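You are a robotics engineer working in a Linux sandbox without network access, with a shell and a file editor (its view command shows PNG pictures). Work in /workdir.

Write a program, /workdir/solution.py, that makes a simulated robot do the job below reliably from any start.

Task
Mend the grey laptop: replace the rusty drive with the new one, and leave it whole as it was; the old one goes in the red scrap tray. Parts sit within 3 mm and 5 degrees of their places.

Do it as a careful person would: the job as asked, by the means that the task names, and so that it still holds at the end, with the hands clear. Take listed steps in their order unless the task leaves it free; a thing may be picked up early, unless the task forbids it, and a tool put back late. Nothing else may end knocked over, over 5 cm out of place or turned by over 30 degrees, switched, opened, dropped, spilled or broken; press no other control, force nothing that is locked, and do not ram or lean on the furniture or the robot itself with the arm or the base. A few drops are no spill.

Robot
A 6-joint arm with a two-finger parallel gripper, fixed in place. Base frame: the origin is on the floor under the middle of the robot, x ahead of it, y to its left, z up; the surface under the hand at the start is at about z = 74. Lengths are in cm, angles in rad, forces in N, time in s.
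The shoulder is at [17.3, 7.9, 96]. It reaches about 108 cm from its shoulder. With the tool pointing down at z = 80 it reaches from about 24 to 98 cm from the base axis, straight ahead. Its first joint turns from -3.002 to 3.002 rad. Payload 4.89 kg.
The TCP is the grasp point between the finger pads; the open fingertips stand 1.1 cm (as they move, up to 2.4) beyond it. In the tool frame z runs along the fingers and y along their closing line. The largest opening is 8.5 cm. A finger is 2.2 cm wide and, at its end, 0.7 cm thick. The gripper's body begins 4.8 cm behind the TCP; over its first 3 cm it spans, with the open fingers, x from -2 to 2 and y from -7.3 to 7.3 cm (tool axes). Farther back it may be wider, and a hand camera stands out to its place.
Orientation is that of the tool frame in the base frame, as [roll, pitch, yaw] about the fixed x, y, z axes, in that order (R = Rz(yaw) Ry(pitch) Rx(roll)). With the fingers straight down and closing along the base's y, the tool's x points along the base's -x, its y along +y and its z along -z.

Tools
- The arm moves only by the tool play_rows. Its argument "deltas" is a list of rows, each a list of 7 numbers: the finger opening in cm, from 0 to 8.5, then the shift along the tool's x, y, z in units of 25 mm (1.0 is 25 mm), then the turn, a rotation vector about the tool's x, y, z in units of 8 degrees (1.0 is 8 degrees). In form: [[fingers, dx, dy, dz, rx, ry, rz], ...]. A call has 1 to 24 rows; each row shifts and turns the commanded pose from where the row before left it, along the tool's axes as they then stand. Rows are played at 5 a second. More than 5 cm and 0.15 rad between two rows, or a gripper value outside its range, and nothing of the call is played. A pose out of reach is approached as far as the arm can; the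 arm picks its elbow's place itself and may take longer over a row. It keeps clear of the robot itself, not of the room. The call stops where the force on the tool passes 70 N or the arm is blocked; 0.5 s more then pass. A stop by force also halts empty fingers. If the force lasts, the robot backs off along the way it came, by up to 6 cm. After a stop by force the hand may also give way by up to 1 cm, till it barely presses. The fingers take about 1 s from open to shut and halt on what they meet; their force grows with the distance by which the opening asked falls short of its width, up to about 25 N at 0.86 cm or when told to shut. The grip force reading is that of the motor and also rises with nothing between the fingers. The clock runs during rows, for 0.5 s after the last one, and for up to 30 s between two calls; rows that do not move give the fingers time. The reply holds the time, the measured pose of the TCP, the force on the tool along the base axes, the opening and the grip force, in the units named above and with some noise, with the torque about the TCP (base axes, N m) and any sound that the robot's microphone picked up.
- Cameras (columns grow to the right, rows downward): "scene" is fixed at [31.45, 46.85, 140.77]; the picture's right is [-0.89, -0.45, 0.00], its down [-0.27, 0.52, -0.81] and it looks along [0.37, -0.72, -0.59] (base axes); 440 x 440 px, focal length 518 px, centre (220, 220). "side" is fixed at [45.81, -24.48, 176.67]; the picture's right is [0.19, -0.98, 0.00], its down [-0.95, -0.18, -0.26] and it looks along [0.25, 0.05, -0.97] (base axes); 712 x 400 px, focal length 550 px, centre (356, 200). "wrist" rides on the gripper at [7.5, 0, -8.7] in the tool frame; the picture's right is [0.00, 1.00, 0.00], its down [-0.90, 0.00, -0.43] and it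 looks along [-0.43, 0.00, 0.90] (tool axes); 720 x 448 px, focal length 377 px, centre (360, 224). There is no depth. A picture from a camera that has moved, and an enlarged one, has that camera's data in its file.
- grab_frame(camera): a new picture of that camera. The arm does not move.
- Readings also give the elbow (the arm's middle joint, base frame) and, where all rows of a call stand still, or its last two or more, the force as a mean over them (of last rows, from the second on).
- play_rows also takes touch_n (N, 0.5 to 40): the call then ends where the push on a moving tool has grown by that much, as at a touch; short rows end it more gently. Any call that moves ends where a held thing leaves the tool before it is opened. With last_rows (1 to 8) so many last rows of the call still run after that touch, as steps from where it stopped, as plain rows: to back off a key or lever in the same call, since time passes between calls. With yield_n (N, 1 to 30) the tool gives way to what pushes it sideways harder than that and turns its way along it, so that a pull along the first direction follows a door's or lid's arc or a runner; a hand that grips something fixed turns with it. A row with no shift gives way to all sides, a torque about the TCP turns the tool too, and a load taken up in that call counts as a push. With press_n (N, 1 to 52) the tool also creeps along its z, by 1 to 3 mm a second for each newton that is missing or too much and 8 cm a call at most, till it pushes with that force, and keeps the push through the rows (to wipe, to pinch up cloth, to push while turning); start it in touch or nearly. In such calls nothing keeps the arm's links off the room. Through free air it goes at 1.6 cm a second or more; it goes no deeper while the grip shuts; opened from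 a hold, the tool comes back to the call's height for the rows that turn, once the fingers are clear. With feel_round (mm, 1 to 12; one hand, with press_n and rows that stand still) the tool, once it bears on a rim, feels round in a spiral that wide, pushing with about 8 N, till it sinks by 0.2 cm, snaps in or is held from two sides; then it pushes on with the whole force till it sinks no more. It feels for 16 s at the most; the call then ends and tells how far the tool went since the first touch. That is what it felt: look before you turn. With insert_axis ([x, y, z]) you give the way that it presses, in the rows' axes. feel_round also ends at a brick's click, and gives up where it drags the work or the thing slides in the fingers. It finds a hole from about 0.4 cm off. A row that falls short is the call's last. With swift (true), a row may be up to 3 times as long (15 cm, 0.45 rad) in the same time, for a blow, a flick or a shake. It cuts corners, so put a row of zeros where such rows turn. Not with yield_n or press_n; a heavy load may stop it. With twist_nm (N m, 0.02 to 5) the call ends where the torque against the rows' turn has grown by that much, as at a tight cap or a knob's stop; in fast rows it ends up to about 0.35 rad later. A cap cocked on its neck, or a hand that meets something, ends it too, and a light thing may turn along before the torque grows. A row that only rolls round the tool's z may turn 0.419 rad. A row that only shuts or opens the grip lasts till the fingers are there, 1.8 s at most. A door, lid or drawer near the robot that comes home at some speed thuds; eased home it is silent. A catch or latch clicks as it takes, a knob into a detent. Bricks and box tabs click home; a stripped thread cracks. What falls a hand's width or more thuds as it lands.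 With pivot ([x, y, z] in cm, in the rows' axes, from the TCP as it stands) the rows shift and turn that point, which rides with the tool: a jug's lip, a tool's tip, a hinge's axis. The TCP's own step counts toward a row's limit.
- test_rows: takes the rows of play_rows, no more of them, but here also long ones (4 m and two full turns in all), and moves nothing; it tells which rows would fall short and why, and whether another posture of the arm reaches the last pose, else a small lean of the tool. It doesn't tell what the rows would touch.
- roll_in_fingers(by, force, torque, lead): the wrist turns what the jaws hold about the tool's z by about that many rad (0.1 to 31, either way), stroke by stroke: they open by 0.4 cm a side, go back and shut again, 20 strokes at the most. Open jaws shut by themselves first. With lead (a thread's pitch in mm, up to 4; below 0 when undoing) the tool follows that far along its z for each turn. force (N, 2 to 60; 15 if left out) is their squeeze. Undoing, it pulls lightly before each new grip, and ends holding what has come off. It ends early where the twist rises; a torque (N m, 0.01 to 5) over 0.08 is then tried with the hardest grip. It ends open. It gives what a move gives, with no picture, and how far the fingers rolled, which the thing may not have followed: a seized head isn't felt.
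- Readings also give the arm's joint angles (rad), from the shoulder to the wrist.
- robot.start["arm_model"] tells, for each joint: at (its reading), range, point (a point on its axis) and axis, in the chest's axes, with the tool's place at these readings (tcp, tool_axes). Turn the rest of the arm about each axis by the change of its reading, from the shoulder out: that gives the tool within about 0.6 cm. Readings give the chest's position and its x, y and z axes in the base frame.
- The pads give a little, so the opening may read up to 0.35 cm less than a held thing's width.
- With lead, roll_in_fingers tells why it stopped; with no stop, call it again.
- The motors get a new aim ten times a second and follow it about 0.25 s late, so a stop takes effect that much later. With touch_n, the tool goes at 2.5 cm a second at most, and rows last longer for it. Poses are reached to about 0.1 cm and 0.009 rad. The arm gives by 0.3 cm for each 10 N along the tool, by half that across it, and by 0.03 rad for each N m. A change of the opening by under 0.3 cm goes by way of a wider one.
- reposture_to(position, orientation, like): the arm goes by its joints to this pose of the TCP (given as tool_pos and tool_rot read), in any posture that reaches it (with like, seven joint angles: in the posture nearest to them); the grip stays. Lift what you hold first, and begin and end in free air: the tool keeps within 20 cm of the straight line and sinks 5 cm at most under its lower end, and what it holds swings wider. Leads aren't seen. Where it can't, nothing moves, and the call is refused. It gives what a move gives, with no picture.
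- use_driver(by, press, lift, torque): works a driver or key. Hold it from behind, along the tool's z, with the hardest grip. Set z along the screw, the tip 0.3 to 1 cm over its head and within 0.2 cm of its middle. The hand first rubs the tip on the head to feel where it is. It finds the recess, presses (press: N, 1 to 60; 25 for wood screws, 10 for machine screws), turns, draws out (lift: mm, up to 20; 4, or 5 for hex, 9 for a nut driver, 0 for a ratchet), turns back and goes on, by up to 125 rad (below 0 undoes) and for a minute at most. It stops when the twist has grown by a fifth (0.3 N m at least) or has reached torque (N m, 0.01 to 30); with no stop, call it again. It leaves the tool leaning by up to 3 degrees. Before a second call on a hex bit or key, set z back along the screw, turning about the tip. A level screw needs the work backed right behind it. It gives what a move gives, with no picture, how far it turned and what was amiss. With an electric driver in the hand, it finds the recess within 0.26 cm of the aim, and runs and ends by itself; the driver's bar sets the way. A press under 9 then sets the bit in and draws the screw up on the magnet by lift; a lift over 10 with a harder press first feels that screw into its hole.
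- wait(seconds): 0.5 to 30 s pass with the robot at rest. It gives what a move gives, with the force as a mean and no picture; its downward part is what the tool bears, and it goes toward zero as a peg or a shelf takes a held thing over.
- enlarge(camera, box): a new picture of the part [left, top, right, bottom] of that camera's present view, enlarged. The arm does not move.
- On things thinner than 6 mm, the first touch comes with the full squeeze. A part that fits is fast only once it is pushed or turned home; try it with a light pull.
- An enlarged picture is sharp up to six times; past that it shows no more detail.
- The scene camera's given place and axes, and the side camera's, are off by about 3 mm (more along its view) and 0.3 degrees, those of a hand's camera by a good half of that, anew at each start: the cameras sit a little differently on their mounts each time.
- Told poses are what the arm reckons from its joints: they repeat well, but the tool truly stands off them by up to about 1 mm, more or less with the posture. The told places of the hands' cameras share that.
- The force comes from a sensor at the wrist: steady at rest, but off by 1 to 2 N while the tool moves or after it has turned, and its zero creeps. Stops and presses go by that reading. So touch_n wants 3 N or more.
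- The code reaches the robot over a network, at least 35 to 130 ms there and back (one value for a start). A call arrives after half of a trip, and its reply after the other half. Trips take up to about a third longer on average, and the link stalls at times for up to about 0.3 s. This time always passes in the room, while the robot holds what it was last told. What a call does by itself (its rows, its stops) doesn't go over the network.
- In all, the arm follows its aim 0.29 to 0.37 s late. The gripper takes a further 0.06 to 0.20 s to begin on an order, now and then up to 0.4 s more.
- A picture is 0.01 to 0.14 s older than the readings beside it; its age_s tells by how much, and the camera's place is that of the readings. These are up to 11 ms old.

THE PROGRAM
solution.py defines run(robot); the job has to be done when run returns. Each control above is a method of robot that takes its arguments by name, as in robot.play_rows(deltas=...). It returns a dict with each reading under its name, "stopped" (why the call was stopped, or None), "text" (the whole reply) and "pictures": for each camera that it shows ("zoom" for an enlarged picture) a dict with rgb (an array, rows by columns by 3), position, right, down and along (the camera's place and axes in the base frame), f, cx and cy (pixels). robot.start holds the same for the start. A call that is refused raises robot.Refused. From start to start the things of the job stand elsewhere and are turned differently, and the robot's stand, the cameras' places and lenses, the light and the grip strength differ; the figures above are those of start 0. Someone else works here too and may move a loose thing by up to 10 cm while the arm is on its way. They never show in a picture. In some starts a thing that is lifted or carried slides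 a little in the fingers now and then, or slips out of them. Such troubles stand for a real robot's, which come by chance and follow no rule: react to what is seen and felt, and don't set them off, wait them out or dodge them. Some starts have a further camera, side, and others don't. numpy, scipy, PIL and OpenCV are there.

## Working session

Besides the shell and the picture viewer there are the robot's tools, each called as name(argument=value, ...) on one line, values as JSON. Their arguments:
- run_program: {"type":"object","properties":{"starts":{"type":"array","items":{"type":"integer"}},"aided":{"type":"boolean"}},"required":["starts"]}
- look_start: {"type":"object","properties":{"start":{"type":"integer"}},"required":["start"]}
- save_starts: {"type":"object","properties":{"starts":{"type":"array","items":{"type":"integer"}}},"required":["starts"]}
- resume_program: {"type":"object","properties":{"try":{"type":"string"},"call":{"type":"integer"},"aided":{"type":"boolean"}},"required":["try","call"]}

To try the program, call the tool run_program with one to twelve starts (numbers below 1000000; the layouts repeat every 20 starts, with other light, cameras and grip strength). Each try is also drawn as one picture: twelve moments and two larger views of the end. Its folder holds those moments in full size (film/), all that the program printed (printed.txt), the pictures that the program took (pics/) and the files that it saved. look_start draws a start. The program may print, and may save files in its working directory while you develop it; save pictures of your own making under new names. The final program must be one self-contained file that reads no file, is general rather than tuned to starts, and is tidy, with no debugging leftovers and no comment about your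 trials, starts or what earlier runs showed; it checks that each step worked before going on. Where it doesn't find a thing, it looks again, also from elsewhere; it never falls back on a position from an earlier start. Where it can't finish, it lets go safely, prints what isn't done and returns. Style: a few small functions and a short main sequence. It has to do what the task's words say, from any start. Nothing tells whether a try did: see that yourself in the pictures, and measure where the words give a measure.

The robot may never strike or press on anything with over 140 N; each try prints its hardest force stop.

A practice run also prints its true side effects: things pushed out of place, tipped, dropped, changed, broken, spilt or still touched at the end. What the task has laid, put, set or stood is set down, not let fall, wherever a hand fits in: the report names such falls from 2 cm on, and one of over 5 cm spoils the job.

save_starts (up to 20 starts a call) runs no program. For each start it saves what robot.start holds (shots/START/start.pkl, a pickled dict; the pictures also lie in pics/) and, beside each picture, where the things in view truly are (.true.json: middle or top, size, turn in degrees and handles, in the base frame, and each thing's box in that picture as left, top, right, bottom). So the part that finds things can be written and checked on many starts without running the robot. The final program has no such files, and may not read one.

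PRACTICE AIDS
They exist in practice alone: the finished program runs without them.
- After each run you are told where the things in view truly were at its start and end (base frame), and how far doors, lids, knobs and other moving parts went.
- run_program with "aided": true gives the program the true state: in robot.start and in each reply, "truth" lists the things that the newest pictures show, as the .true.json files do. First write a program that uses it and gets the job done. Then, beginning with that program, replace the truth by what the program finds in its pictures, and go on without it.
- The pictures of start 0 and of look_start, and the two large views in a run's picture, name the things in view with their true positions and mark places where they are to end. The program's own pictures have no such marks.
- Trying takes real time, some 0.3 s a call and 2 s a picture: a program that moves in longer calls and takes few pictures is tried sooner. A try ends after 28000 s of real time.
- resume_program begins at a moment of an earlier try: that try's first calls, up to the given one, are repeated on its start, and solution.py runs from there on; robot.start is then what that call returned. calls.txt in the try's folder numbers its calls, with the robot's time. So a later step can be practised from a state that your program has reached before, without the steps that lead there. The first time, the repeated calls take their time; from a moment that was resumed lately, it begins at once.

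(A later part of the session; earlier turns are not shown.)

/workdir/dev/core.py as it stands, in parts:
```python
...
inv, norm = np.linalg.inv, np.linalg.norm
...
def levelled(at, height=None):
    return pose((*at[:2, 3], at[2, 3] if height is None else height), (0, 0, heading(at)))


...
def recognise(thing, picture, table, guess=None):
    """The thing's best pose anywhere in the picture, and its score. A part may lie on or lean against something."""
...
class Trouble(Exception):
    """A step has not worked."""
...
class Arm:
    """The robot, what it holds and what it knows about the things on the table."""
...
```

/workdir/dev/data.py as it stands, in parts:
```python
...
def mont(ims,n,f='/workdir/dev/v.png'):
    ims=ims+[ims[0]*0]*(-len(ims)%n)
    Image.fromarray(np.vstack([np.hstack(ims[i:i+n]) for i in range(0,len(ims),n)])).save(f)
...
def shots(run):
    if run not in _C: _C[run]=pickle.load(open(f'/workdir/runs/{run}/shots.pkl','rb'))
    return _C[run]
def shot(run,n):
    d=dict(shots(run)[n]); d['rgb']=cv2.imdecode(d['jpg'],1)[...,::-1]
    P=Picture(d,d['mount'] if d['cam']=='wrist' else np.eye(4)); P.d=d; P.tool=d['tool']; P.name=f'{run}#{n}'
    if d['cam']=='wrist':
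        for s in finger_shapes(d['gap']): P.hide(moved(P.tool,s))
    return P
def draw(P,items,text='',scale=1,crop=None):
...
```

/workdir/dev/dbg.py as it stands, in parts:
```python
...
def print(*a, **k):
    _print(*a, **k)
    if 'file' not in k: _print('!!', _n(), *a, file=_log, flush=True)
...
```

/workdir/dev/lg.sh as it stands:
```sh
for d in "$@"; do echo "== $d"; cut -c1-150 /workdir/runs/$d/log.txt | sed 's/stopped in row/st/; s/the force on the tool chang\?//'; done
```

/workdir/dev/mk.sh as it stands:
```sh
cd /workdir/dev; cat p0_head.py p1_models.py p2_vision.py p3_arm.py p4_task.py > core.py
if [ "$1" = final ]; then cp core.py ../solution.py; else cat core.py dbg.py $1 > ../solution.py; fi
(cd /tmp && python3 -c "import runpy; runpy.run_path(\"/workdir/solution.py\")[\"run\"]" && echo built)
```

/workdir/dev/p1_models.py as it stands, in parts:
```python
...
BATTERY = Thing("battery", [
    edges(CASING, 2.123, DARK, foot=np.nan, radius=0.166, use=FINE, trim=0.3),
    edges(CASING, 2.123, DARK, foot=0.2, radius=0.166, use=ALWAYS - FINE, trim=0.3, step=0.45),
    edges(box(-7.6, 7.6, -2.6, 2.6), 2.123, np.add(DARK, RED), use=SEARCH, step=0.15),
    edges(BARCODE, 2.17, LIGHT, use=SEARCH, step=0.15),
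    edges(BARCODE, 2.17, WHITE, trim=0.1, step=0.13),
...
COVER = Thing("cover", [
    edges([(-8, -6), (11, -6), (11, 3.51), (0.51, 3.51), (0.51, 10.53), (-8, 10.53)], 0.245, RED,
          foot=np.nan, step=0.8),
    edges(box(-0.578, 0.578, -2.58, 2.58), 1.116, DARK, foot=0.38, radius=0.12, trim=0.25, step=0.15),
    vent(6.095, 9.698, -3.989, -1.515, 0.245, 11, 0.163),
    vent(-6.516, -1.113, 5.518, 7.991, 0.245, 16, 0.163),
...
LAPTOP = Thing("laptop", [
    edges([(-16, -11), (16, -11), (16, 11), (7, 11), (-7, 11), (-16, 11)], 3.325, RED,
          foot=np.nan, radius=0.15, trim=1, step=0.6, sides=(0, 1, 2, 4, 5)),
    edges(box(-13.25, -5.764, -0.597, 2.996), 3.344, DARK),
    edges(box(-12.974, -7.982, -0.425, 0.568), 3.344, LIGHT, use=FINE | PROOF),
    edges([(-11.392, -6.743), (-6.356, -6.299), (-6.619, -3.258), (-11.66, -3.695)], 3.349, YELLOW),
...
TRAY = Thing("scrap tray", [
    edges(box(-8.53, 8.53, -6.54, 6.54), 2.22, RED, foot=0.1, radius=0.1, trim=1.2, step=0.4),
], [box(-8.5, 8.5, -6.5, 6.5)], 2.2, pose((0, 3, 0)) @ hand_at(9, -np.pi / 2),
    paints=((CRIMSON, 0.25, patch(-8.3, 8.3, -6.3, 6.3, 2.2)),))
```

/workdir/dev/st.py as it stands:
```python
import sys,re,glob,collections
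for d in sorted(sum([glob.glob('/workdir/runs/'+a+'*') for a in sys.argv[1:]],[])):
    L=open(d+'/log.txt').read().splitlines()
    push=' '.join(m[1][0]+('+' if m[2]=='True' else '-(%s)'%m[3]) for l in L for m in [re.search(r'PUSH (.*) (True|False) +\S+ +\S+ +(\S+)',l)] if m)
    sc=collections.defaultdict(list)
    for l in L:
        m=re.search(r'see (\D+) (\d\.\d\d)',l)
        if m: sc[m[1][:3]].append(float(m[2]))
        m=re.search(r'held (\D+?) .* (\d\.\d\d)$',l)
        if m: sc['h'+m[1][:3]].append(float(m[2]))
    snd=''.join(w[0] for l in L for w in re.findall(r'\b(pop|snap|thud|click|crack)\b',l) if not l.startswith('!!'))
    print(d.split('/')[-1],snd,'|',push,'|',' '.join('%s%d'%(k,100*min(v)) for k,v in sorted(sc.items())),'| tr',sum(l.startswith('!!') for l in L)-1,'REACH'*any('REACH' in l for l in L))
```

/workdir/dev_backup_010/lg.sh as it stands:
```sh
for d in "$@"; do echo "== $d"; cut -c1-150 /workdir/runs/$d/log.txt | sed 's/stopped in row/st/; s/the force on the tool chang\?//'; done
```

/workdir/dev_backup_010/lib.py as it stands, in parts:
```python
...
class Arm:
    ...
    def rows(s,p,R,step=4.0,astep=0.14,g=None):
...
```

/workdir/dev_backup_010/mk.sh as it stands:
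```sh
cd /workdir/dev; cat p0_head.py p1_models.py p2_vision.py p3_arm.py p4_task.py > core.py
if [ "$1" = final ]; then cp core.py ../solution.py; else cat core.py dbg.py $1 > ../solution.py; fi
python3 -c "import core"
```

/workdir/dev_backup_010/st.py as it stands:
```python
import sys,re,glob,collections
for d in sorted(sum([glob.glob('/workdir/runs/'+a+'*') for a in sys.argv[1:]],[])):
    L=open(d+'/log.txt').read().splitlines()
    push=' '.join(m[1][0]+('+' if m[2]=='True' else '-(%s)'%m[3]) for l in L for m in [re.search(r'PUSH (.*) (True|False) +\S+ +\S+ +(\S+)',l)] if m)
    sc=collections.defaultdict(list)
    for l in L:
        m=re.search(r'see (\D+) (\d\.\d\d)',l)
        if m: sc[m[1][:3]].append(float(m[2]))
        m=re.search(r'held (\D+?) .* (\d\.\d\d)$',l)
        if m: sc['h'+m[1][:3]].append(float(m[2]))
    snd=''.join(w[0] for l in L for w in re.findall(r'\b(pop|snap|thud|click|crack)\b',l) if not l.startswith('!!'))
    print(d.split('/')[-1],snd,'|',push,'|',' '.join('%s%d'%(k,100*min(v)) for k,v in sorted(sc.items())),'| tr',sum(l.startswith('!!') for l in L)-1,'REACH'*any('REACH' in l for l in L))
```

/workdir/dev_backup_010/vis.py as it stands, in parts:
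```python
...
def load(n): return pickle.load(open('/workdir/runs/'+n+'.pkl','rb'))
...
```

```bash
cd /workdir/dev; python3 - <<'EOF'
from data import *
R=pickle.load(open('w1.pkl','rb'))
import data,collections
c=collections.Counter()
for r in R:
    c[shots(r[0])[r[1]]['cam'], bool(r[2]>0.65 and r[3]<6)]+=1
print(c)
EOF
cp cases_all.pkl cases.pkl; python3 bench.py b7
```

```text
Counter({('wrist', True): 40, ('scene', True): 29, ('scene', False): 11, ('wrist', False): 1})
414 wrong&believed 0 wrong&rejected 1 right&rejected 0 time 0.84
right scores pct [0.76 0.83 0.85 0.9  0.94] err [0.15 0.22 0.3 ]
017_start5 64 sc 0.24 e 4.72 dtilt 26 dyaw 179 tilt 6
```

```bash
cd /workdir/dev; cat inj.py; cat > inj3.py <<'EOF'


# whole job, with the fingers opened at random moments of carries
_rng = np.random.default_rng(); _drops = {}
_play0 = Arm.play
def _play(s, rows, **o):
    if s.load and len(rows) > 3 and s.opening == 0 and _drops.get(s.load.name, 0) < 3 and _rng.random() < 0.012 * len(rows) * (1.5 if s.load is BATTERY else 1):
        _drops[s.load.name] = _drops.get(s.load.name, 0) + 1
        k = int(_rng.integers(0, len(rows) - 2)); part = s.load
        R = [[0.0 if i < k else min(8.5, part.width + 3), *map(float, r)] for i, r in enumerate(rows[:k + 4])]
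        s.reading = s.robot.play_rows(deltas=R, **o); s.aim = s.tool; s.opening = R[-1][0]
        for sound in re.findall("snap|click|pop", str(s.reading.get("heard"))): s.clicked = sound != "pop"
        s.load = None; s.known[part] = levelled(s.tool @ s.in_hand, s.table + 3)
        raise Trouble("DROP %s at %s" % (part.name, (inv(s.known[LAPTOP]) @ s.tool @ s.in_hand)[:3, 3].round(0)))
    _play0(s, rows, **o)
Arm.play = _play
EOF
bash mk.sh inj3.py
```

```text
_POS = {0:[43.67,-30.45],1:[52.36,19.95],2:[33.57,-42.48],3:[52.78,-32.38],4:[42.78,-27.54],5:[37.91,-26.75],6:[39.09,-35.13],7:[51.9,-22.68],8:[56.34,0.61],9:[50.79,31.21],10:[28.61,-38.28],11:[29.48,-36.01],12:[60.43,0.75],13:[50.37,-15.93],14:[57.35,14.56],15:[29.61,-55.25],16:[39.62,-25.7],17:[30.54,-38.03],18:[54.43,13.64],19:[29.4,-40.58]}
_EXP = {0:(BATTERY,(0,-11.2),-0.75), 1:(BATTERY,(0,-12),-0.75), 4:(BATTERY,(0,-13),-0.75), 5:(BATTERY,(0,-14),-0.75), 6:(BATTERY,(-4,-15.2),-0.85), 7:(BATTERY,(0,-17),-0.9),
        9:(BATTERY,(0,-11.7),-1.05), 10:(BATTERY,(0,-13.5),-1.15), 12:(BATTERY,(0,-16),-1.25), 13:(BATTERY,(16.5,-5),-0.7), 14:(BATTERY,(-17,-9),-0.75), 15:(BATTERY,(18.5,-7),-0.8)}
def _run(robot):
    arm = Arm(robot)
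    k = min(_POS, key=lambda k: norm(np.subtract(_POS[k], robot.start['tool_pos'][:2])))
    part, xy, turn = _EXP[k]
    attempt(arm, survey)
    attempt(arm, pick, part)
    travel(arm, carrying(arm, arm.known[LAPTOP] @ pose((*xy, 0), (0, 0, turn))))
    arm.load = None
    arm.known[part] = levelled(arm.tool @ arm.in_hand, arm.table + 3)
    arm.set_fingers(8.5)
    arm.rise(14); arm.look()
    print('dropped', k, part.name, xy, turn)
    try:
        attempt(arm, take_off, part, tries=3)
        print('recovered')
    except Trouble as t:
        print('FAILED', t)
built
```

run_program(starts=[0,1,3,5,7,9,13,14], aided=true)

```text
start 0: the program ran to its end; ended at 428 s after 252 calls; force stops 0; side effects: none; picture: runs/021_start0/film.png
truly, at the start (base frame, cm): grey laptop middle [63.4, -21.8, 76.1], turned -99.0 degrees; new drive middle [82.0, -41.7, 74.9], turned -90.0 degrees; grey bay cover middle [60.8, -27.0, 77.6], turned -99.0 degrees; slim battery middle [71.7, -23.1, 77.3], turned -99.0 degrees; rusty drive middle [56.8, -29.7, 76.1], turned -99.0 degrees; scrap top [72.3, 6.0, 74.4], turned -90.0 degrees; small memory module middle [64.2, -22.2, 75.6], turned -99.0 degrees; small memory module middle [67.6, -22.7, 75.6], turned -99.0 degrees
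truly, at the end (base frame, cm): grey laptop middle [63.4, -21.8, 76.1], turned -99.0 degrees; new drive middle [56.7, -29.7, 76.1], turned -99.0 degrees; grey bay cover middle [60.7, -27.0, 77.6], turned -99.0 degrees; slim battery middle [71.7, -23.1, 77.3], turned -99.0 degrees; rusty drive middle [72.4, 6.0, 75.3], turned -90.0 degrees; scrap top [72.3, 6.0, 74.4], turned -90.0 degrees; small memory module middle [67.5, -22.7, 75.6], turned -99.0 degrees; small memory module middle [64.1, -22.2, 75.6], turned -99.0 degrees; leaflet middle [103.1, -27.9, 87.3], turned -78.0 degrees; red scrap tray middle [72.3, 6.0, 75.1], turned -90.0 degrees
Trying again, as DROP battery at [-0.  9.  3.].
Trying again, as DROP battery at [19. -4.  5.].
Trying again, as DROP battery at [19. -4.  5.].
Trying again, as DROP cover at [-7. -8.  5.].
Trying again, as DROP cover at [-7. -8.  5.].
The laptop is mended and the rusty drive is in the scrap tray.

start 1: the program ran to its end; ended at 460 s after 274 calls; force stops 0; side effects: none; picture: runs/021_start1/film.png
truly, at the start (base frame, cm): grey laptop middle [62.9, -22.1, 76.1], turned -93.0 degrees; new drive middle [58.2, -51.1, 74.9], turned 121.0 degrees; grey bay cover middle [60.8, -27.6, 77.6], turned -93.0 degrees; slim battery middle [71.3, -22.5, 77.3], turned -93.0 degrees; rusty drive middle [57.1, -30.7, 76.1], turned -93.0 degrees; scrap top [62.3, 11.0, 74.4], turned -90.0 degrees; red scrap tray middle [62.3, 11.0, 75.1], turned -90.0 degrees
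truly, at the end (base frame, cm): grey laptop middle [62.8, -22.1, 76.1], turned -93.0 degrees; new drive middle [57.1, -30.6, 76.1], turned -93.0 degrees; grey bay cover middle [60.8, -27.5, 77.6], turned -93.0 degrees; slim battery middle [71.2, -22.5, 77.3], turned -92.0 degrees; rusty drive middle [62.4, 11.0, 75.3], turned -90.0 degrees; scrap top [62.3, 11.0, 74.4], turned -90.0 degrees; small memory module middle [67.1, -22.6, 75.6], turned -93.0 degrees; small memory module middle [63.6, -22.4, 75.6], turned -93.0 degrees; leaflet middle [93.1, -14.2, 87.3], turned -93.0 degrees; red scrap tray middle [62.3, 11.0, 75.1], turned -90.0 degrees
Trying again, as DROP battery at [ -7. -22.   1.].
Trying again, as DROP rusty drive at [ 9. -5.  3.].
Trying again, as DROP rusty drive at [ 9. -5.  5.].
Trying again, as DROP rusty drive at [-33.  -2.   0.].
Trying again, as the fingers missed the cover.
Trying again, as DROP cover at [-47. -30.   1.].
Trying again, as DROP battery at [  0. -21.   5.].
Trying again, as DROP battery at [3. 2. 5.].
The laptop is mended and the rusty drive is in the scrap tray.

start 3: the program ran to its end; ended at 521 s after 291 calls; force stops 0; side effects: none; picture: runs/021_start3/film.png
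truly, at the start (base frame, cm): grey laptop middle [87.3, -24.1, 76.1], turned -102.0 degrees; new drive middle [60.0, -40.9, 74.9], turned 59.0 degrees; grey bay cover middle [84.3, -29.1, 77.6], turned -102.0 degrees; slim battery middle [95.5, -25.8, 77.3], turned -102.0 degrees; rusty drive middle [80.2, -31.6, 76.1], turned -102.0 degrees; scrap top [82.3, 6.0, 74.4], turned -90.0 degrees
truly, at the end (base frame, cm): grey laptop middle [84.7, -23.4, 76.1], turned -102.0 degrees; new drive middle [77.6, -30.9, 76.1], turned -102.0 degrees; grey bay cover middle [81.8, -28.4, 77.6], turned -103.0 degrees; slim battery middle [92.9, -25.2, 77.3], turned -102.0 degrees; rusty drive middle [82.4, 6.0, 75.3], turned -90.0 degrees; scrap top [82.3, 6.0, 74.4], turned -90.0 degrees; small memory module middle [88.8, -24.6, 75.6], turned -102.0 degrees; small memory module middle [85.5, -23.8, 75.6], turned -102.0 degrees; leaflet middle [119.3, -8.9, 87.3], turned -93.0 degrees; red scrap tray middle [82.3, 6.0, 75.1], turned -90.0 degrees
Trying again, as DROP battery at [-5.  1.  5.].
Trying again, as DROP battery at [ -7. -25.   1.].
Trying again, as DROP battery at [ -7. -25.   5.].
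Trying again, as DROP rusty drive at [-28.  -8.   0.].
Trying again, as DROP new drive at [ 14. -11.   5.].
Trying again, as DROP new drive at [ 16. -14.   7.].
Trying again, as DROP new drive at [ 16. -14.   4.].
The laptop is mended and the rusty drive is in the scrap tray.

start 5: the program ran to its end; ended at 530 s after 295 calls; force stops 0; side effects: none; picture: runs/021_start5/film.png
truly, at the start (base frame, cm): grey laptop middle [65.5, -12.0, 76.1], turned -92.0 degrees; new drive middle [53.9, -38.1, 74.9], turned 102.0 degrees; grey bay cover middle [63.4, -17.5, 77.6], turned -92.0 degrees; slim battery middle [73.9, -12.4, 77.3], turned -92.0 degrees; rusty drive middle [59.8, -20.6, 76.1], turned -92.0 degrees; scrap top [67.3, 16.0, 74.4], turned -90.0 degrees; small memory module middle [69.7, -12.5, 75.6], turned -92.0 degrees
truly, at the end (base frame, cm): grey laptop middle [65.4, -12.0, 76.1], turned -92.0 degrees; new drive middle [59.7, -20.6, 76.1], turned -93.0 degrees; grey bay cover middle [63.4, -17.4, 77.6], turned -93.0 degrees; slim battery middle [73.8, -12.4, 77.3], turned -92.0 degrees; rusty drive middle [67.4, 16.0, 75.3], turned -90.0 degrees; scrap top [67.3, 16.0, 74.4], turned -90.0 degrees; small memory module middle [69.7, -12.4, 75.6], turned -92.0 degrees; small memory module middle [66.2, -12.3, 75.6], turned -92.0 degrees; leaflet middle [98.9, -16.1, 87.3], turned -70.0 degrees; red scrap tray middle [67.3, 16.0, 75.1], turned -90.0 degrees
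Trying again, as DROP battery at [29.  3.  1.].
Trying again, as DROP battery at [ -6. -21.   2.].
Trying again, as DROP battery at [-6. -4.  5.].
Trying again, as the battery slipped out of the fingers.
Trying again, as DROP cover at [ 4. -4.  5.].
Trying again, as the new drive slipped out of the fingers.
The laptop is mended and the rusty drive is in the scrap tray.

start 7: the program ran to its end; ended at 546 s after 316 calls; force stops 0; side effects: none; picture: runs/021_start7/film.png
truly, at the start (base frame, cm): grey laptop middle [64.5, -8.4, 76.1], turned -88.0 degrees; new drive middle [61.9, -33.6, 74.9], turned 143.0 degrees; grey bay cover middle [62.9, -13.9, 77.6], turned -88.0 degrees; slim battery middle [72.9, -8.0, 77.3], turned -88.0 degrees; rusty drive middle [59.5, -17.4, 76.1], turned -88.0 degrees; scrap top [62.3, 21.0, 74.4], turned -90.0 degrees; small memory module middle [68.8, -8.4, 75.6], turned -88.0 degrees
truly, at the end (base frame, cm): grey laptop middle [64.4, -8.3, 76.1], turned -88.0 degrees; new drive middle [59.4, -17.3, 76.1], turned -88.0 degrees; grey bay cover middle [62.8, -13.9, 77.6], turned -88.0 degrees; slim battery middle [72.8, -8.0, 77.3], turned -88.0 degrees; rusty drive middle [62.4, 20.9, 75.3], turned -90.0 degrees; scrap top [62.3, 21.0, 74.4], turned -90.0 degrees; small memory module middle [68.7, -8.4, 75.6], turned -88.0 degrees; small memory module middle [65.3, -8.5, 75.6], turned -88.0 degrees; leaflet middle [96.4, 1.8, 87.3], turned -94.0 degrees; red scrap tray middle [62.3, 21.0, 75.1], turned -90.0 degrees
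Trying again, as DROP battery at [ -4. -23.   1.].
Trying again, as DROP battery at [ 26. -21.   5.].
Trying again, as DROP battery at [ -4. -23.   5.].
Trying again, as DROP cover at [ 4. -4.  5.].
Trying again, as DROP rusty drive at [ 9. -5.  5.].
Trying again, as DROP rusty drive at [-29.  -1.   0.].
Trying again, as DROP new drive at [21. -4.  5.].
Trying again, as DROP cover at [ 29. -14.   5.].
Trying again, as DROP cover at [ 4. -4.  3.].
The laptop is mended and the rusty drive is in the scrap tray.

start 9: the program ran to its end; ended at 462 s after 254 calls; force stops 0; side effects: none; picture: runs/021_start9/film.png
truly, at the start (base frame, cm): grey laptop middle [70.8, -12.2, 76.1], turned -106.0 degrees; new drive middle [64.0, -40.0, 74.9], turned -171.0 degrees; grey bay cover middle [67.5, -17.0, 77.6], turned -106.0 degrees; slim battery middle [78.8, -14.6, 77.3], turned -106.0 degrees; rusty drive middle [63.2, -19.1, 76.1], turned -106.0 degrees; scrap top [72.3, 16.0, 74.4], turned -90.0 degrees; red scrap tray middle [72.3, 16.0, 75.1], turned -90.0 degrees
truly, at the end (base frame, cm): grey laptop middle [70.8, -12.2, 76.1], turned -106.0 degrees; new drive middle [63.2, -19.1, 76.1], turned -106.0 degrees; grey bay cover middle [67.5, -17.0, 77.6], turned -106.0 degrees; slim battery middle [78.9, -14.6, 77.3], turned -106.0 degrees; rusty drive middle [72.3, 16.0, 75.3], turned -90.0 degrees; scrap top [72.3, 16.0, 74.4], turned -90.0 degrees; small memory module middle [74.8, -13.7, 75.6], turned -106.0 degrees; small memory module middle [71.5, -12.7, 75.6], turned -106.0 degrees; leaflet middle [100.9, -14.4, 87.3], turned -94.0 degrees; red scrap tray middle [72.3, 16.0, 75.1], turned -90.0 degrees
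Trying again, as DROP battery at [0. 8. 5.].
Trying again, as DROP battery at [ -6. -13.   5.].
Trying again, as DROP cover at [46. -6.  3.].
Trying again, as DROP cover at [ 34. -10.   5.].
Trying again, as DROP new drive at [29.  1.  4.].
Trying again, as DROP battery at [-8. -4.  5.].
The laptop is mended and the rusty drive is in the scrap tray.

start 13: the program ran to its end; ended at 418 s after 241 calls; force stops 0; side effects: none; picture: runs/021_start13/film.png
truly, at the start (base frame, cm): grey laptop middle [71.2, -23.2, 76.1], turned -101.0 degrees; new drive middle [69.3, -53.7, 74.9], turned 145.0 degrees; grey bay cover middle [68.4, -28.3, 77.6], turned -101.0 degrees; slim battery middle [79.4, -24.7, 77.3], turned -101.0 degrees; rusty drive middle [64.3, -30.8, 76.1], turned -101.0 degrees; scrap top [72.3, 6.0, 74.4], turned -90.0 degrees; small memory module middle [75.3, -24.2, 75.6], turned -101.0 degrees; red scrap tray middle [72.3, 6.0, 75.1], turned -90.0 degrees
truly, at the end (base frame, cm): grey laptop middle [71.1, -23.2, 76.1], turned -101.0 degrees; new drive middle [64.3, -30.8, 76.1], turned -101.0 degrees; grey bay cover middle [68.3, -28.2, 77.6], turned -101.0 degrees; slim battery middle [79.4, -24.7, 77.3], turned -101.0 degrees; rusty drive middle [72.4, 5.9, 75.3], turned -90.0 degrees; scrap top [72.3, 6.0, 74.4], turned -90.0 degrees; small memory module middle [75.3, -24.2, 75.6], turned -101.0 degrees; small memory module middle [71.9, -23.5, 75.6], turned -101.0 degrees; leaflet middle [103.9, -28.8, 87.3], turned -83.0 degrees; red scrap tray middle [72.3, 6.0, 75.1], turned -90.0 degrees
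Trying again, as DROP battery at [-0.  9.  4.].
Trying again, as DROP rusty drive at [ 9. -5.  5.].
Trying again, as DROP rusty drive at [ 9. -5.  5.].
Trying again, as DROP battery at [-0.  9.  3.].
Trying again, as DROP battery at [5. 8. 5.].
The laptop is mended and the rusty drive is in the scrap tray.

start 14: the program ran to its end; ended at 563 s after 322 calls; force stops 0; side effects: none; picture: runs/021_start14/film.png
truly, at the start (base frame, cm): grey laptop middle [72.1, -18.1, 76.1], turned -99.0 degrees; new drive middle [69.6, -43.6, 74.9], turned 154.0 degrees; grey bay cover middle [69.4, -23.3, 77.6], turned -99.0 degrees; slim battery middle [80.4, -19.4, 77.3], turned -99.0 degrees; rusty drive middle [65.4, -26.0, 76.1], turned -99.0 degrees; scrap top [77.3, 11.0, 74.4], turned -90.0 degrees; red scrap tray middle [77.3, 11.0, 75.1], turned -90.0 degrees
truly, at the end (base frame, cm): grey laptop middle [72.1, -18.1, 76.1], turned -99.0 degrees; new drive middle [65.4, -26.0, 76.1], turned -99.0 degrees; grey bay cover middle [69.4, -23.3, 77.6], turned -99.0 degrees; slim battery middle [80.4, -19.4, 77.3], turned -99.0 degrees; rusty drive middle [77.4, 11.1, 75.3], turned -90.0 degrees; scrap top [77.3, 11.0, 74.4], turned -90.0 degrees; small memory module middle [76.2, -19.0, 75.6], turned -99.0 degrees; small memory module middle [72.8, -18.5, 75.6], turned -99.0 degrees; leaflet middle [109.6, -17.5, 87.3], turned -90.0 degrees; red scrap tray middle [77.3, 11.0, 75.1], turned -90.0 degrees
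Trying again, as DROP cover at [43. -9.  0.].
Trying again, as DROP cover at [-27. -21.  -0.].
Trying again, as DROP cover at [ -5. -17.   5.].
Trying again, as DROP battery at [5. 8. 5.].
Trying again, as DROP battery at [-0.  9.  5.].
Trying again, as DROP battery at [8. 9. 5.].
The laptop is mended and the rusty drive is in the scrap tray.
```

```bash
cd /workdir/dev; python3 st.py 021 | cut -c1-170; grep "see" ../runs/021_*/log.txt | awk '{for(i=1;i<=NF;i++) if ($i ~ /^0\.[0-6][0-9]$/ && $(i+1) ~ /^[\[N]/) {print; break}}' | sed 's#../runs/##; s#/log.txt##'; bash lg.sh 021_start1 | grep -B5 -A6 "missed the cover"
```

```text
021_start0 pppsss | n+ c+ b+ | bat89 cov71 hbat91 hcov68 hnew85 hrus83 lap92 new91 rus84 scr93 | tr 5 
021_start1 pppsss | n+ c+ b+ | bat87 cov72 hbat93 hcov75 hnew84 hrus81 lap92 new94 rus86 scr94 | tr 8 
021_start13 pppsss | n+ c+ b-(1.1) b+ | bat83 cov72 hbat93 hcov72 hnew85 hrus81 lap85 new94 rus84 scr91 | tr 5 
021_start14 pppsss | n+ c+ b-(1.3) b-(1.7) b-(1.5) b+ | bat86 cov71 hbat91 hcov77 hnew81 hrus82 lap92 new92 rus86 scr94 | tr 6 
021_start3 pppsss | n+ c+ b-(10.0) b+ | bat88 cov72 hbat94 hcov76 hnew85 hrus84 lap90 new93 rus85 scr50 | tr 7 
021_start5 pppsss | n+ c+ b-(9.9) b+ | bat88 cov32 hbat90 hcov76 hnew84 hrus85 lap88 new94 rus84 scr94 | tr 6 
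021_start7 pppsspss | n+ c+ b+ | bat92 cov72 hbat94 hcov71 hnew81 hrus79 lap91 new84 rus84 scr56 | tr 9 
021_start9 pppsss | n+ c+ b+ | bat31 cov73 hbat93 hcov74 hnew86 hrus81 lap94 new94 rus84 scr92 | tr 6 
021_start3:   #1 t0 see scrap tray 0.53 [82.43  6.88 73.88] h-90.1 t0.0
021_start3:   #122 t219 see scrap tray 0.50 [82.4   6.91 73.96] h-90.0 t0.0
021_start5:   #124 t217 see cover 0.32 [ 69.06 -28.47  74.92] h-91.5 t12.7
021_start5:   #126 t222 see cover 0.63 [ 61.25 -16.04  76.93] h-92.7 t2.5
021_start5:   #243 t431 see cover 0.32 [ 68.78 -29.49  77.06] h-100.2 t33.6
021_start5:   #245 t435 see cover 0.64 [ 61.18 -15.99  77.08] h-93.0 t1.5
021_start5:   #249 t442 see cover 0.33 [ 68.34 -33.56  75.52] h-90.9 t24.6
021_start5:   #250 t442 see cover 0.48 [67.94 13.31 77.53] h75.1 t29.4
021_start5:   #252 t451 see cover 0.36 [71.55  3.85 75.77] h87.6 t34.3
021_start7:   #162 t292 see scrap tray 0.56 [62.18 21.21 73.93] h-90.0 t0.0
021_start9:   #226 t408 see battery 0.31 [65.03  2.44 75.58] h-106.5 t35.8
   #162 t276 see new drive 0.94 [ 57.14 -30.53  75.17] h-92.7 t0.0
#162 t276 install cover
   #164 t278 see laptop 0.98 [ 62.8  -21.99  73.96] h-92.6 t0.1
#164 t278 pick cover
   #166 t282 see cover 0.96 [41.87 25.93 73.96] h-92.4 t0.1
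!! #169 t289 Trying again, as the fingers missed the cover.
#169 t289 free_hand
#171 t292 install cover
   #174 t297 see laptop 0.98 [ 62.78 -22.    73.97] h-92.6 t0.0
#174 t297 pick cover
   #176 t301 see cover 0.96 [35.04 26.39 73.99] h-96.5 t0.0
   #178 t303 see cover 0.96 [35.05 26.38 73.97] h-96.4 t0.0
```

```bash
cd /workdir/dev; bash lg.sh 021_start14 | tail -42; bash lg.sh 021_start5 | grep -A16 "PUSH cover"; python3 - <<'EOF'
from data import *
ims=[]
for r,n,th in (('021_start5',243,COVER),('021_start5',245,COVER),('021_start5',249,COVER),('021_start7',162,TRAY)):
    P=shot(r,n); at,sc=recognise(th,P,74); ims.append(draw(P,[(th,at)] if at is not None else [],'%.2f'%sc))
mont(ims,2)
EOF
```

```text
#233 t409 pick battery
   #235 t413 see battery 0.96 [ 79.14 -26.89  77.33] h-99.5 t9.9
   #237 t415 see battery 0.95 [ 79.13 -26.89  77.33] h-99.5 t9.9
   #242 t425 held battery   0.2   0.2  -0.2  -0.7  -0.3  -0.5 0.96
   #245 t429 held battery   0.0   0.2  -0.3  -1.2   0.6  -0.9 0.96
   #245 t429 see laptop 0.95 [ 72.01 -18.15  73.92] h-99.3 t0.0
   #250 t438 aligned in 5   0.2  -0.0   0.1   2.4  -1.4  -2.3
   #251 t441 [80.41, -19.5, 80.1] F [-0.2, -0.6, -2.6] gap 4.91 st 12:   
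   #252 t443 [80.45, -19.5, 79.82] F [-4.3, 1.2, 9.1] gap 4.91 None  
   #253 t445 [80.36, -19.49, 79.73] F [-8.1, 2.4, 16.0] gap 4.91 None  
   #254 t447 PUSH battery False  -0.3  -0.2   1.7   2.4  -1.4  -0.3
!! #255 t448 Trying again, as DROP battery at [-0.  9.  5.].
#255 t448 free_hand
#257 t451 install battery
   #259 t455 see laptop 0.98 [ 71.96 -18.24  73.92] h-99.4 t0.0
#259 t455 pick battery
   #261 t459 see battery 0.86 [ 80.39 -19.5   76.89] h-99.3 t20.3
   #267 t472 held battery  -0.9   0.4  -0.4   8.4  -3.8  -3.2 0.93
!! #269 t476 Trying again, as DROP battery at [8. 9. 5.].
#269 t476 free_hand
#271 t479 install battery
   #273 t482 see laptop 0.98 [ 71.98 -18.22  73.93] h-99.4 t0.0
#273 t482 pick battery
   #275 t486 see battery 0.94 [ 80.82 -20.37  76.88] h-102.8 t2.3
   #277 t489 see battery 0.95 [ 80.77 -20.4   76.9 ] h-102.8 t2.3
   #283 t500 held battery  -0.2   0.3  -0.5   2.5  -4.7  -0.9 0.93
   #286 t503 held battery  -0.3   0.2  -0.2   1.0  -4.4  -1.5 0.92
   #286 t503 see laptop 0.93 [ 72.   -18.14  73.95] h-99.3 t0.0
   #299 t523 aligned in 13   0.2   0.2   0.3   1.5  -2.3   1.5
   #300 t526 [80.43, -19.53, 79.99] F [1.6, -1.0, -3.6] gap 4.91 st 14:   
   #301 t528 [80.41, -19.52, 79.79] F [-3.8, 0.7, 8.5] gap 4.91 None  
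   #302 t530 [80.4, -19.53, 79.73] F [-7.6, 2.9, 16.1] gap 4.91 None  
   #303 t532 PUSH battery False  -0.3   0.2   1.5   2.5  -4.3   2.5
   #306 t536 held battery  -0.2   0.1  -0.2   1.6  -3.8  -0.5 0.93
   #306 t536 see laptop 0.94 [ 72.02 -18.15  73.95] h-99.4 t0.0
   #313 t548 aligned in 7   0.3  -0.3   0.3  -0.0  -1.6   0.9
   #314 t550 [80.37, -19.54, 80.32] F [0.0, 1.1, -1.4] gap 4.91 st 10:   
   #315 t553 [80.39, -19.53, 79.71] F [-2.6, 1.1, 8.4] gap 4.91 None  
   #316 t555 [80.38, -19.53, 79.54] F [-2.4, 0.7, 13.4] gap 4.91 None snap 
   #317 t556 PUSH battery True  -0.3  -0.3  -0.4   1.0  -0.6   2.9
   #321 t560 see battery 0.94 [ 80.4  -19.52  76.1 ] h-99.4 t0.1
!! #321 t560 The laptop is mended and the rusty drive is in the scrap tray.
   #237 t423 PUSH cover True  -0.2  -0.2  -0.1  -0.6   1.8  -1.7
   #241 t428 see cover 0.73 [ 67.73 -33.85  74.7 ] h-89.6 t1.2
   #243 t431 see cover 0.32 [ 68.78 -29.49  77.06] h-100.2 t33.6
   #245 t435 see cover 0.64 [ 61.18 -15.99  77.08] h-93.0 t1.5
   #247 t439 see cover 0.73 [ 67.66 -33.7   74.82] h-88.9 t2.9
   #249 t442 see cover 0.33 [ 68.34 -33.56  75.52] h-90.9 t24.6
   #250 t442 see cover 0.48 [67.94 13.31 77.53] h75.1 t29.4
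   #252 t451 see cover 0.36 [71.55  3.85 75.77] h87.6 t34.3
   #254 t458 see cover 0.73 [ 61.5  -15.68  76.56] h-93.3 t0.8
   #256 t462 see cover 0.73 [ 61.22 -15.94  77.06] h-93.0 t0.3
#256 t462 install battery
   #258 t464 see laptop 0.98 [ 65.39 -12.15  73.96] h-92.9 t0.0
#258 t464 pick battery
   #260 t468 see battery 0.96 [ 68.07 -41.39  73.94] h-90.8 t0.1
   #266 t480 held battery   0.2   1.1  -0.8   2.9  -6.9  -3.0 0.96
   #270 t487 held battery   0.5   1.6   0.0   6.5  -4.4  -2.9 0.96
   #270 t487 see laptop 0.94 [ 65.45 -12.08  73.99] h-92.9 t0.0
```

View /workdir/dev/v.png

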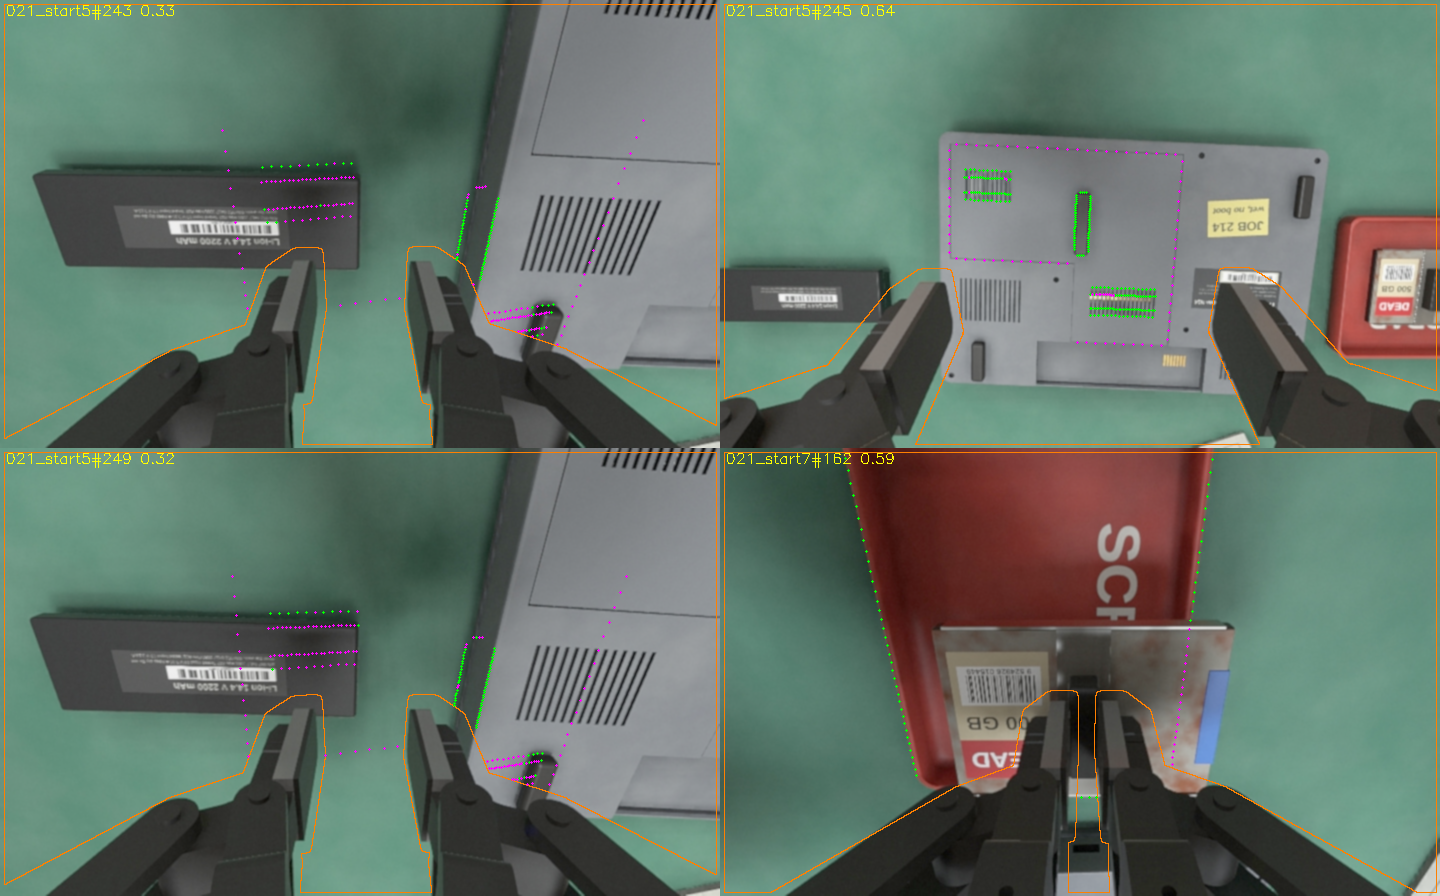

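```bash
cd /workdir/dev; bash lg.sh 021_start7 | grep -B12 -A6 "#162 t292 see"; grep -h -B3 "PUSH .* False" ../runs/0{10,11,14,20,21}_*/log.txt | cut -c1-110 | grep -B3 -E "False +\S+ +\S+ +[0-4]\.[0-9] " | head -60
```

```text
   #143 t259 [59.42, -17.34, 80.05] F [0.3, 1.0, -1.3] gap 0.99 None pop 
!! #144 t261 Trying again, as DROP rusty drive at [ 9. -5.  5.].
#144 t261 free_hand
#146 t264 scrap rusty drive
   #148 t267 see scrap tray 0.94 [62.17 20.96 73.98] h-90.0 t0.5
#148 t267 pick rusty drive
   #150 t270 see rusty drive 0.96 [ 59.43 -17.37  75.3 ] h-86.9 t0.7
   #152 t272 see rusty drive 0.95 [ 59.41 -17.34  75.33] h-86.7 t0.0
   #158 t283 held rusty drive   0.1  -0.1  -1.2  13.7  -6.5  -0.3 0.79
   #160 t288 held rusty drive  -0.4  -0.2  -1.2  10.9  -7.0  -0.5 0.84
   #160 t288 see scrap tray 0.74 [64.31 19.   73.99] h-180.0 t0.0
   #162 t292 held rusty drive   1.1   0.4  -1.0  14.1  -5.8  -0.1 0.83
   #162 t292 see scrap tray 0.56 [62.18 21.21 73.93] h-90.0 t0.0
   #164 t296 held rusty drive  -0.1  -0.3  -1.1  12.4  -5.5   0.0 0.81
   #164 t296 see scrap tray 0.92 [62.31 20.97 73.98] h-89.9 t0.0
   #166 t301 [62.37, 20.94, 77.88] F [-0.7, 0.6, 0.8] gap 0.99 st 9:   
!! #166 t301 Trying again, as DROP rusty drive at [-29.  -1.   0.].
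#166 t301 free_hand
#168 t304 scrap rusty drive
   #155 t287 aligned in 5  -0.3   0.2   0.2   2.1   0.6  -0.6
   #156 t290 [78.29, -11.06, 80.34] F [0.3, -0.4, -3.5] gap 4.89 stopped in row 11: the force on the tool chan
   #157 t293 [78.27, -11.08, 80.0] F [-4.7, 1.2, 12.4] gap 4.89 None  
   #158 t294 PUSH battery False   0.1   0.8   3.4   5.1   0.6  -0.6
--
   #216 t375 aligned in 9   0.1  -0.1  -0.2  -4.7  -5.9  -2.8
   #217 t378 [79.43, -24.76, 80.08] F [0.8, -0.9, -3.3] gap 4.88 stopped in row 13: the force on the tool chan
   #219 t382 [79.4, -24.77, 79.72] F [-7.3, 2.1, 16.7] gap 4.88 None  
   #220 t384 PUSH battery False   0.1   0.0   1.1  -3.7  -4.9   1.2
--
   #222 t391 [80.5, -19.32, 80.16] F [0.9, 0.4, -2.5] gap 4.91 stopped in row 12: the force on the tool chan  
   #223 t393 [80.47, -19.31, 79.89] F [-5.0, 1.8, 11.8] gap 4.91 None  
   #224 t395 [80.39, -19.29, 79.75] F [-7.1, 2.6, 16.9] gap 4.91 None  
   #225 t396 PUSH battery False  -0.1  -0.4   1.3   1.8  -1.6   0.4
--
   #251 t441 [80.41, -19.5, 80.1] F [-0.2, -0.6, -2.6] gap 4.91 stopped in row 12: the force on the tool chan 
   #252 t443 [80.45, -19.5, 79.82] F [-4.3, 1.2, 9.1] gap 4.91 None  
   #253 t445 [80.36, -19.49, 79.73] F [-8.1, 2.4, 16.0] gap 4.91 None  
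   #254 t447 PUSH battery False  -0.3  -0.2   1.7   2.4  -1.4  -0.3
--
   #300 t526 [80.43, -19.53, 79.99] F [1.6, -1.0, -3.6] gap 4.91 stopped in row 14: the force on the tool chan
   #301 t528 [80.41, -19.52, 79.79] F [-3.8, 0.7, 8.5] gap 4.91 None  
   #302 t530 [80.4, -19.53, 79.73] F [-7.6, 2.9, 16.1] gap 4.91 None  
   #303 t532 PUSH battery False  -0.3   0.2   1.5   2.5  -4.3   2.5
```

```bash
cd /workdir/dev; python3 - <<'EOF'
import glob,re
for part in ('battery','cover','new drive'):
  rows=[]
  for f in sorted(glob.glob('/workdir/runs/0[12][014]_*/log.txt')):
    L=open(f).read().splitlines()
    for i,l in enumerate(L):
        if 'PUSH '+part+' True' in l:
            j=i-1; out=[]
            while 'aligned' not in L[j]:
                m=re.search(r', ([\d.]+)\] F (\[.*?\])',L[j]); out.insert(0,m[1]+m[2].replace(' ','')+('S' if 'snap' in L[j] else '')); j-=1
            rows.append((f.split('/')[-2],out,l.split('True')[1].split()[:3]))
  print(part,len(rows),'needed second push:',sum(len(r[1])>2 and not r[1][1].endswith('S') for r in rows))
  for r in rows:
      if len(r[1])>2 and not r[1][1].endswith('S') or (part=='battery' and r[0].startswith('020')): print('  ',r[0],*r[1],*r[2])
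EOF
```

```text
battery 55 needed second push: 18
   010_start24 80.03[1.3,-0.2,-4.0] 79.8[-3.7,2.6,9.8] 79.58[-5.9,5.0,15.4]S -0.7 -0.3 0.1
   010_start27 80.31[0.0,0.4,-3.8] 79.93[-1.4,-1.5,8.0] 79.77[-4.5,1.6,14.7]S 0.1 0.4 0.0
   010_start29 80.24[0.6,-0.5,-2.8] 79.92[-2.4,4.1,8.5] 79.74[-2.9,4.0,13.2]S -0.7 0.5 -0.2
   010_start34 80.13[1.0,-0.3,-3.6] 79.8[-2.9,1.9,9.0] 79.64[-4.6,1.8,12.7]S -0.0 0.2 0.2
   011_start39 80.07[0.7,-0.2,-2.1] 79.79[-4.0,1.2,9.6] 79.55[-6.0,1.6,14.9]S 0.1 0.1 -0.3
   011_start40 80.09[1.4,-0.7,-3.0] 79.74[-2.8,1.8,7.8] 79.58[-3.5,2.3,13.1]S 0.3 0.0 -0.5
   011_start53 80.02[1.2,-1.1,-2.8] 79.75[-3.8,1.2,8.9] 79.51[-5.6,1.8,13.9]S 0.1 0.1 -0.1
   011_start58 80.1[1.2,-0.3,-2.5] 79.8[-2.4,1.7,10.5] 79.55[-3.3,2.1,13.9]S 0.0 -0.1 -0.3
   011_start71 80.22[0.7,0.1,-3.0] 79.89[-5.4,1.2,11.3] 79.69[-4.4,1.3,14.7]S -0.2 -0.3 0.7
   014_start101 79.98[1.4,-0.1,-3.2] 79.71[-2.9,2.4,8.1] 79.51[-5.0,2.3,12.7]S -0.1 0.0 -0.1
   014_start102 80.27[0.6,0.3,-2.9] 79.95[-4.9,2.0,9.7] 79.75[-5.9,0.3,14.3]S 0.2 0.0 -0.1
   014_start106 80.05[0.6,-0.4,-1.9] 79.72[-2.6,2.5,8.6] 79.47[-3.1,2.4,13.5]S -0.2 0.3 -1.1
   014_start108 80.06[0.1,0.1,-2.6] 79.7[-4.1,2.5,10.0] 79.53[-4.0,2.6,16.1]S -0.4 0.1 -0.3
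   014_start110 80.22[0.0,-0.3,-2.4] 79.79[-3.2,1.7,8.6] 79.63[-4.9,1.5,13.7]S 0.0 0.5 -0.4
   020_start112 80.1[0.3,-0.3,-1.8] 79.61[-2.9,0.5,11.4]S 0.1 -0.1 0.2
   020_start113 80.23[0.5,0.5,-3.4] 79.85[-1.6,2.7,7.7] 79.69[-3.6,1.8,12.8]S -0.2 -0.2 -0.2
   020_start114 80.1[0.9,-0.3,-3.0] 79.78[-2.1,2.8,7.8] 79.56[-5.6,2.2,13.1]S -0.1 0.1 -0.2
   020_start115 80.35[-0.3,-1.1,-3.3] 79.7[-0.6,1.8,4.8]S -0.2 0.2 -0.1
   020_start116 80.67[0.7,1.1,-1.7] 79.95[-0.7,0.4,5.8]S -0.4 -0.0 -0.3
   020_start117 80.06[1.0,0.1,-2.2] 79.56[0.2,1.8,4.7]S -0.1 0.5 0.1
   020_start118 80.22[0.7,-0.6,-2.5] 79.7[-2.1,1.8,5.4]S 0.0 0.1 -0.2
   020_start119 80.57[1.3,-0.1,-3.6] 79.9[-3.0,1.2,7.9]S 0.1 0.5 0.2
   020_start123 80.18[0.5,-0.3,-2.3] 79.64[-1.1,0.6,5.6]S 0.1 0.2 0.1
   020_start124 80.13[1.2,0.1,-3.3] 79.59[-1.7,2.2,6.9]S 0.2 0.3 0.0
   020_start126 80.62[1.1,-0.5,-3.2] 80.09[-0.9,1.2,4.3]S 0.1 0.4 -0.4
   020_start128 80.5[0.5,-0.9,-2.2] 79.76[-0.8,1.9,6.9]S -0.1 -0.4 0.0
   021_start14 80.32[0.0,1.1,-1.4] 79.71[-2.6,1.1,8.4] 79.54[-2.4,0.7,13.4]S -0.3 -0.3 -0.4
   021_start5 80.09[1.1,-0.7,-2.5] 79.74[-3.2,0.7,8.1] 79.55[-4.7,1.5,13.8]S -0.3 -0.2 -0.6
cover 56 needed second push: 0
new drive 56 needed second push: 0
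```

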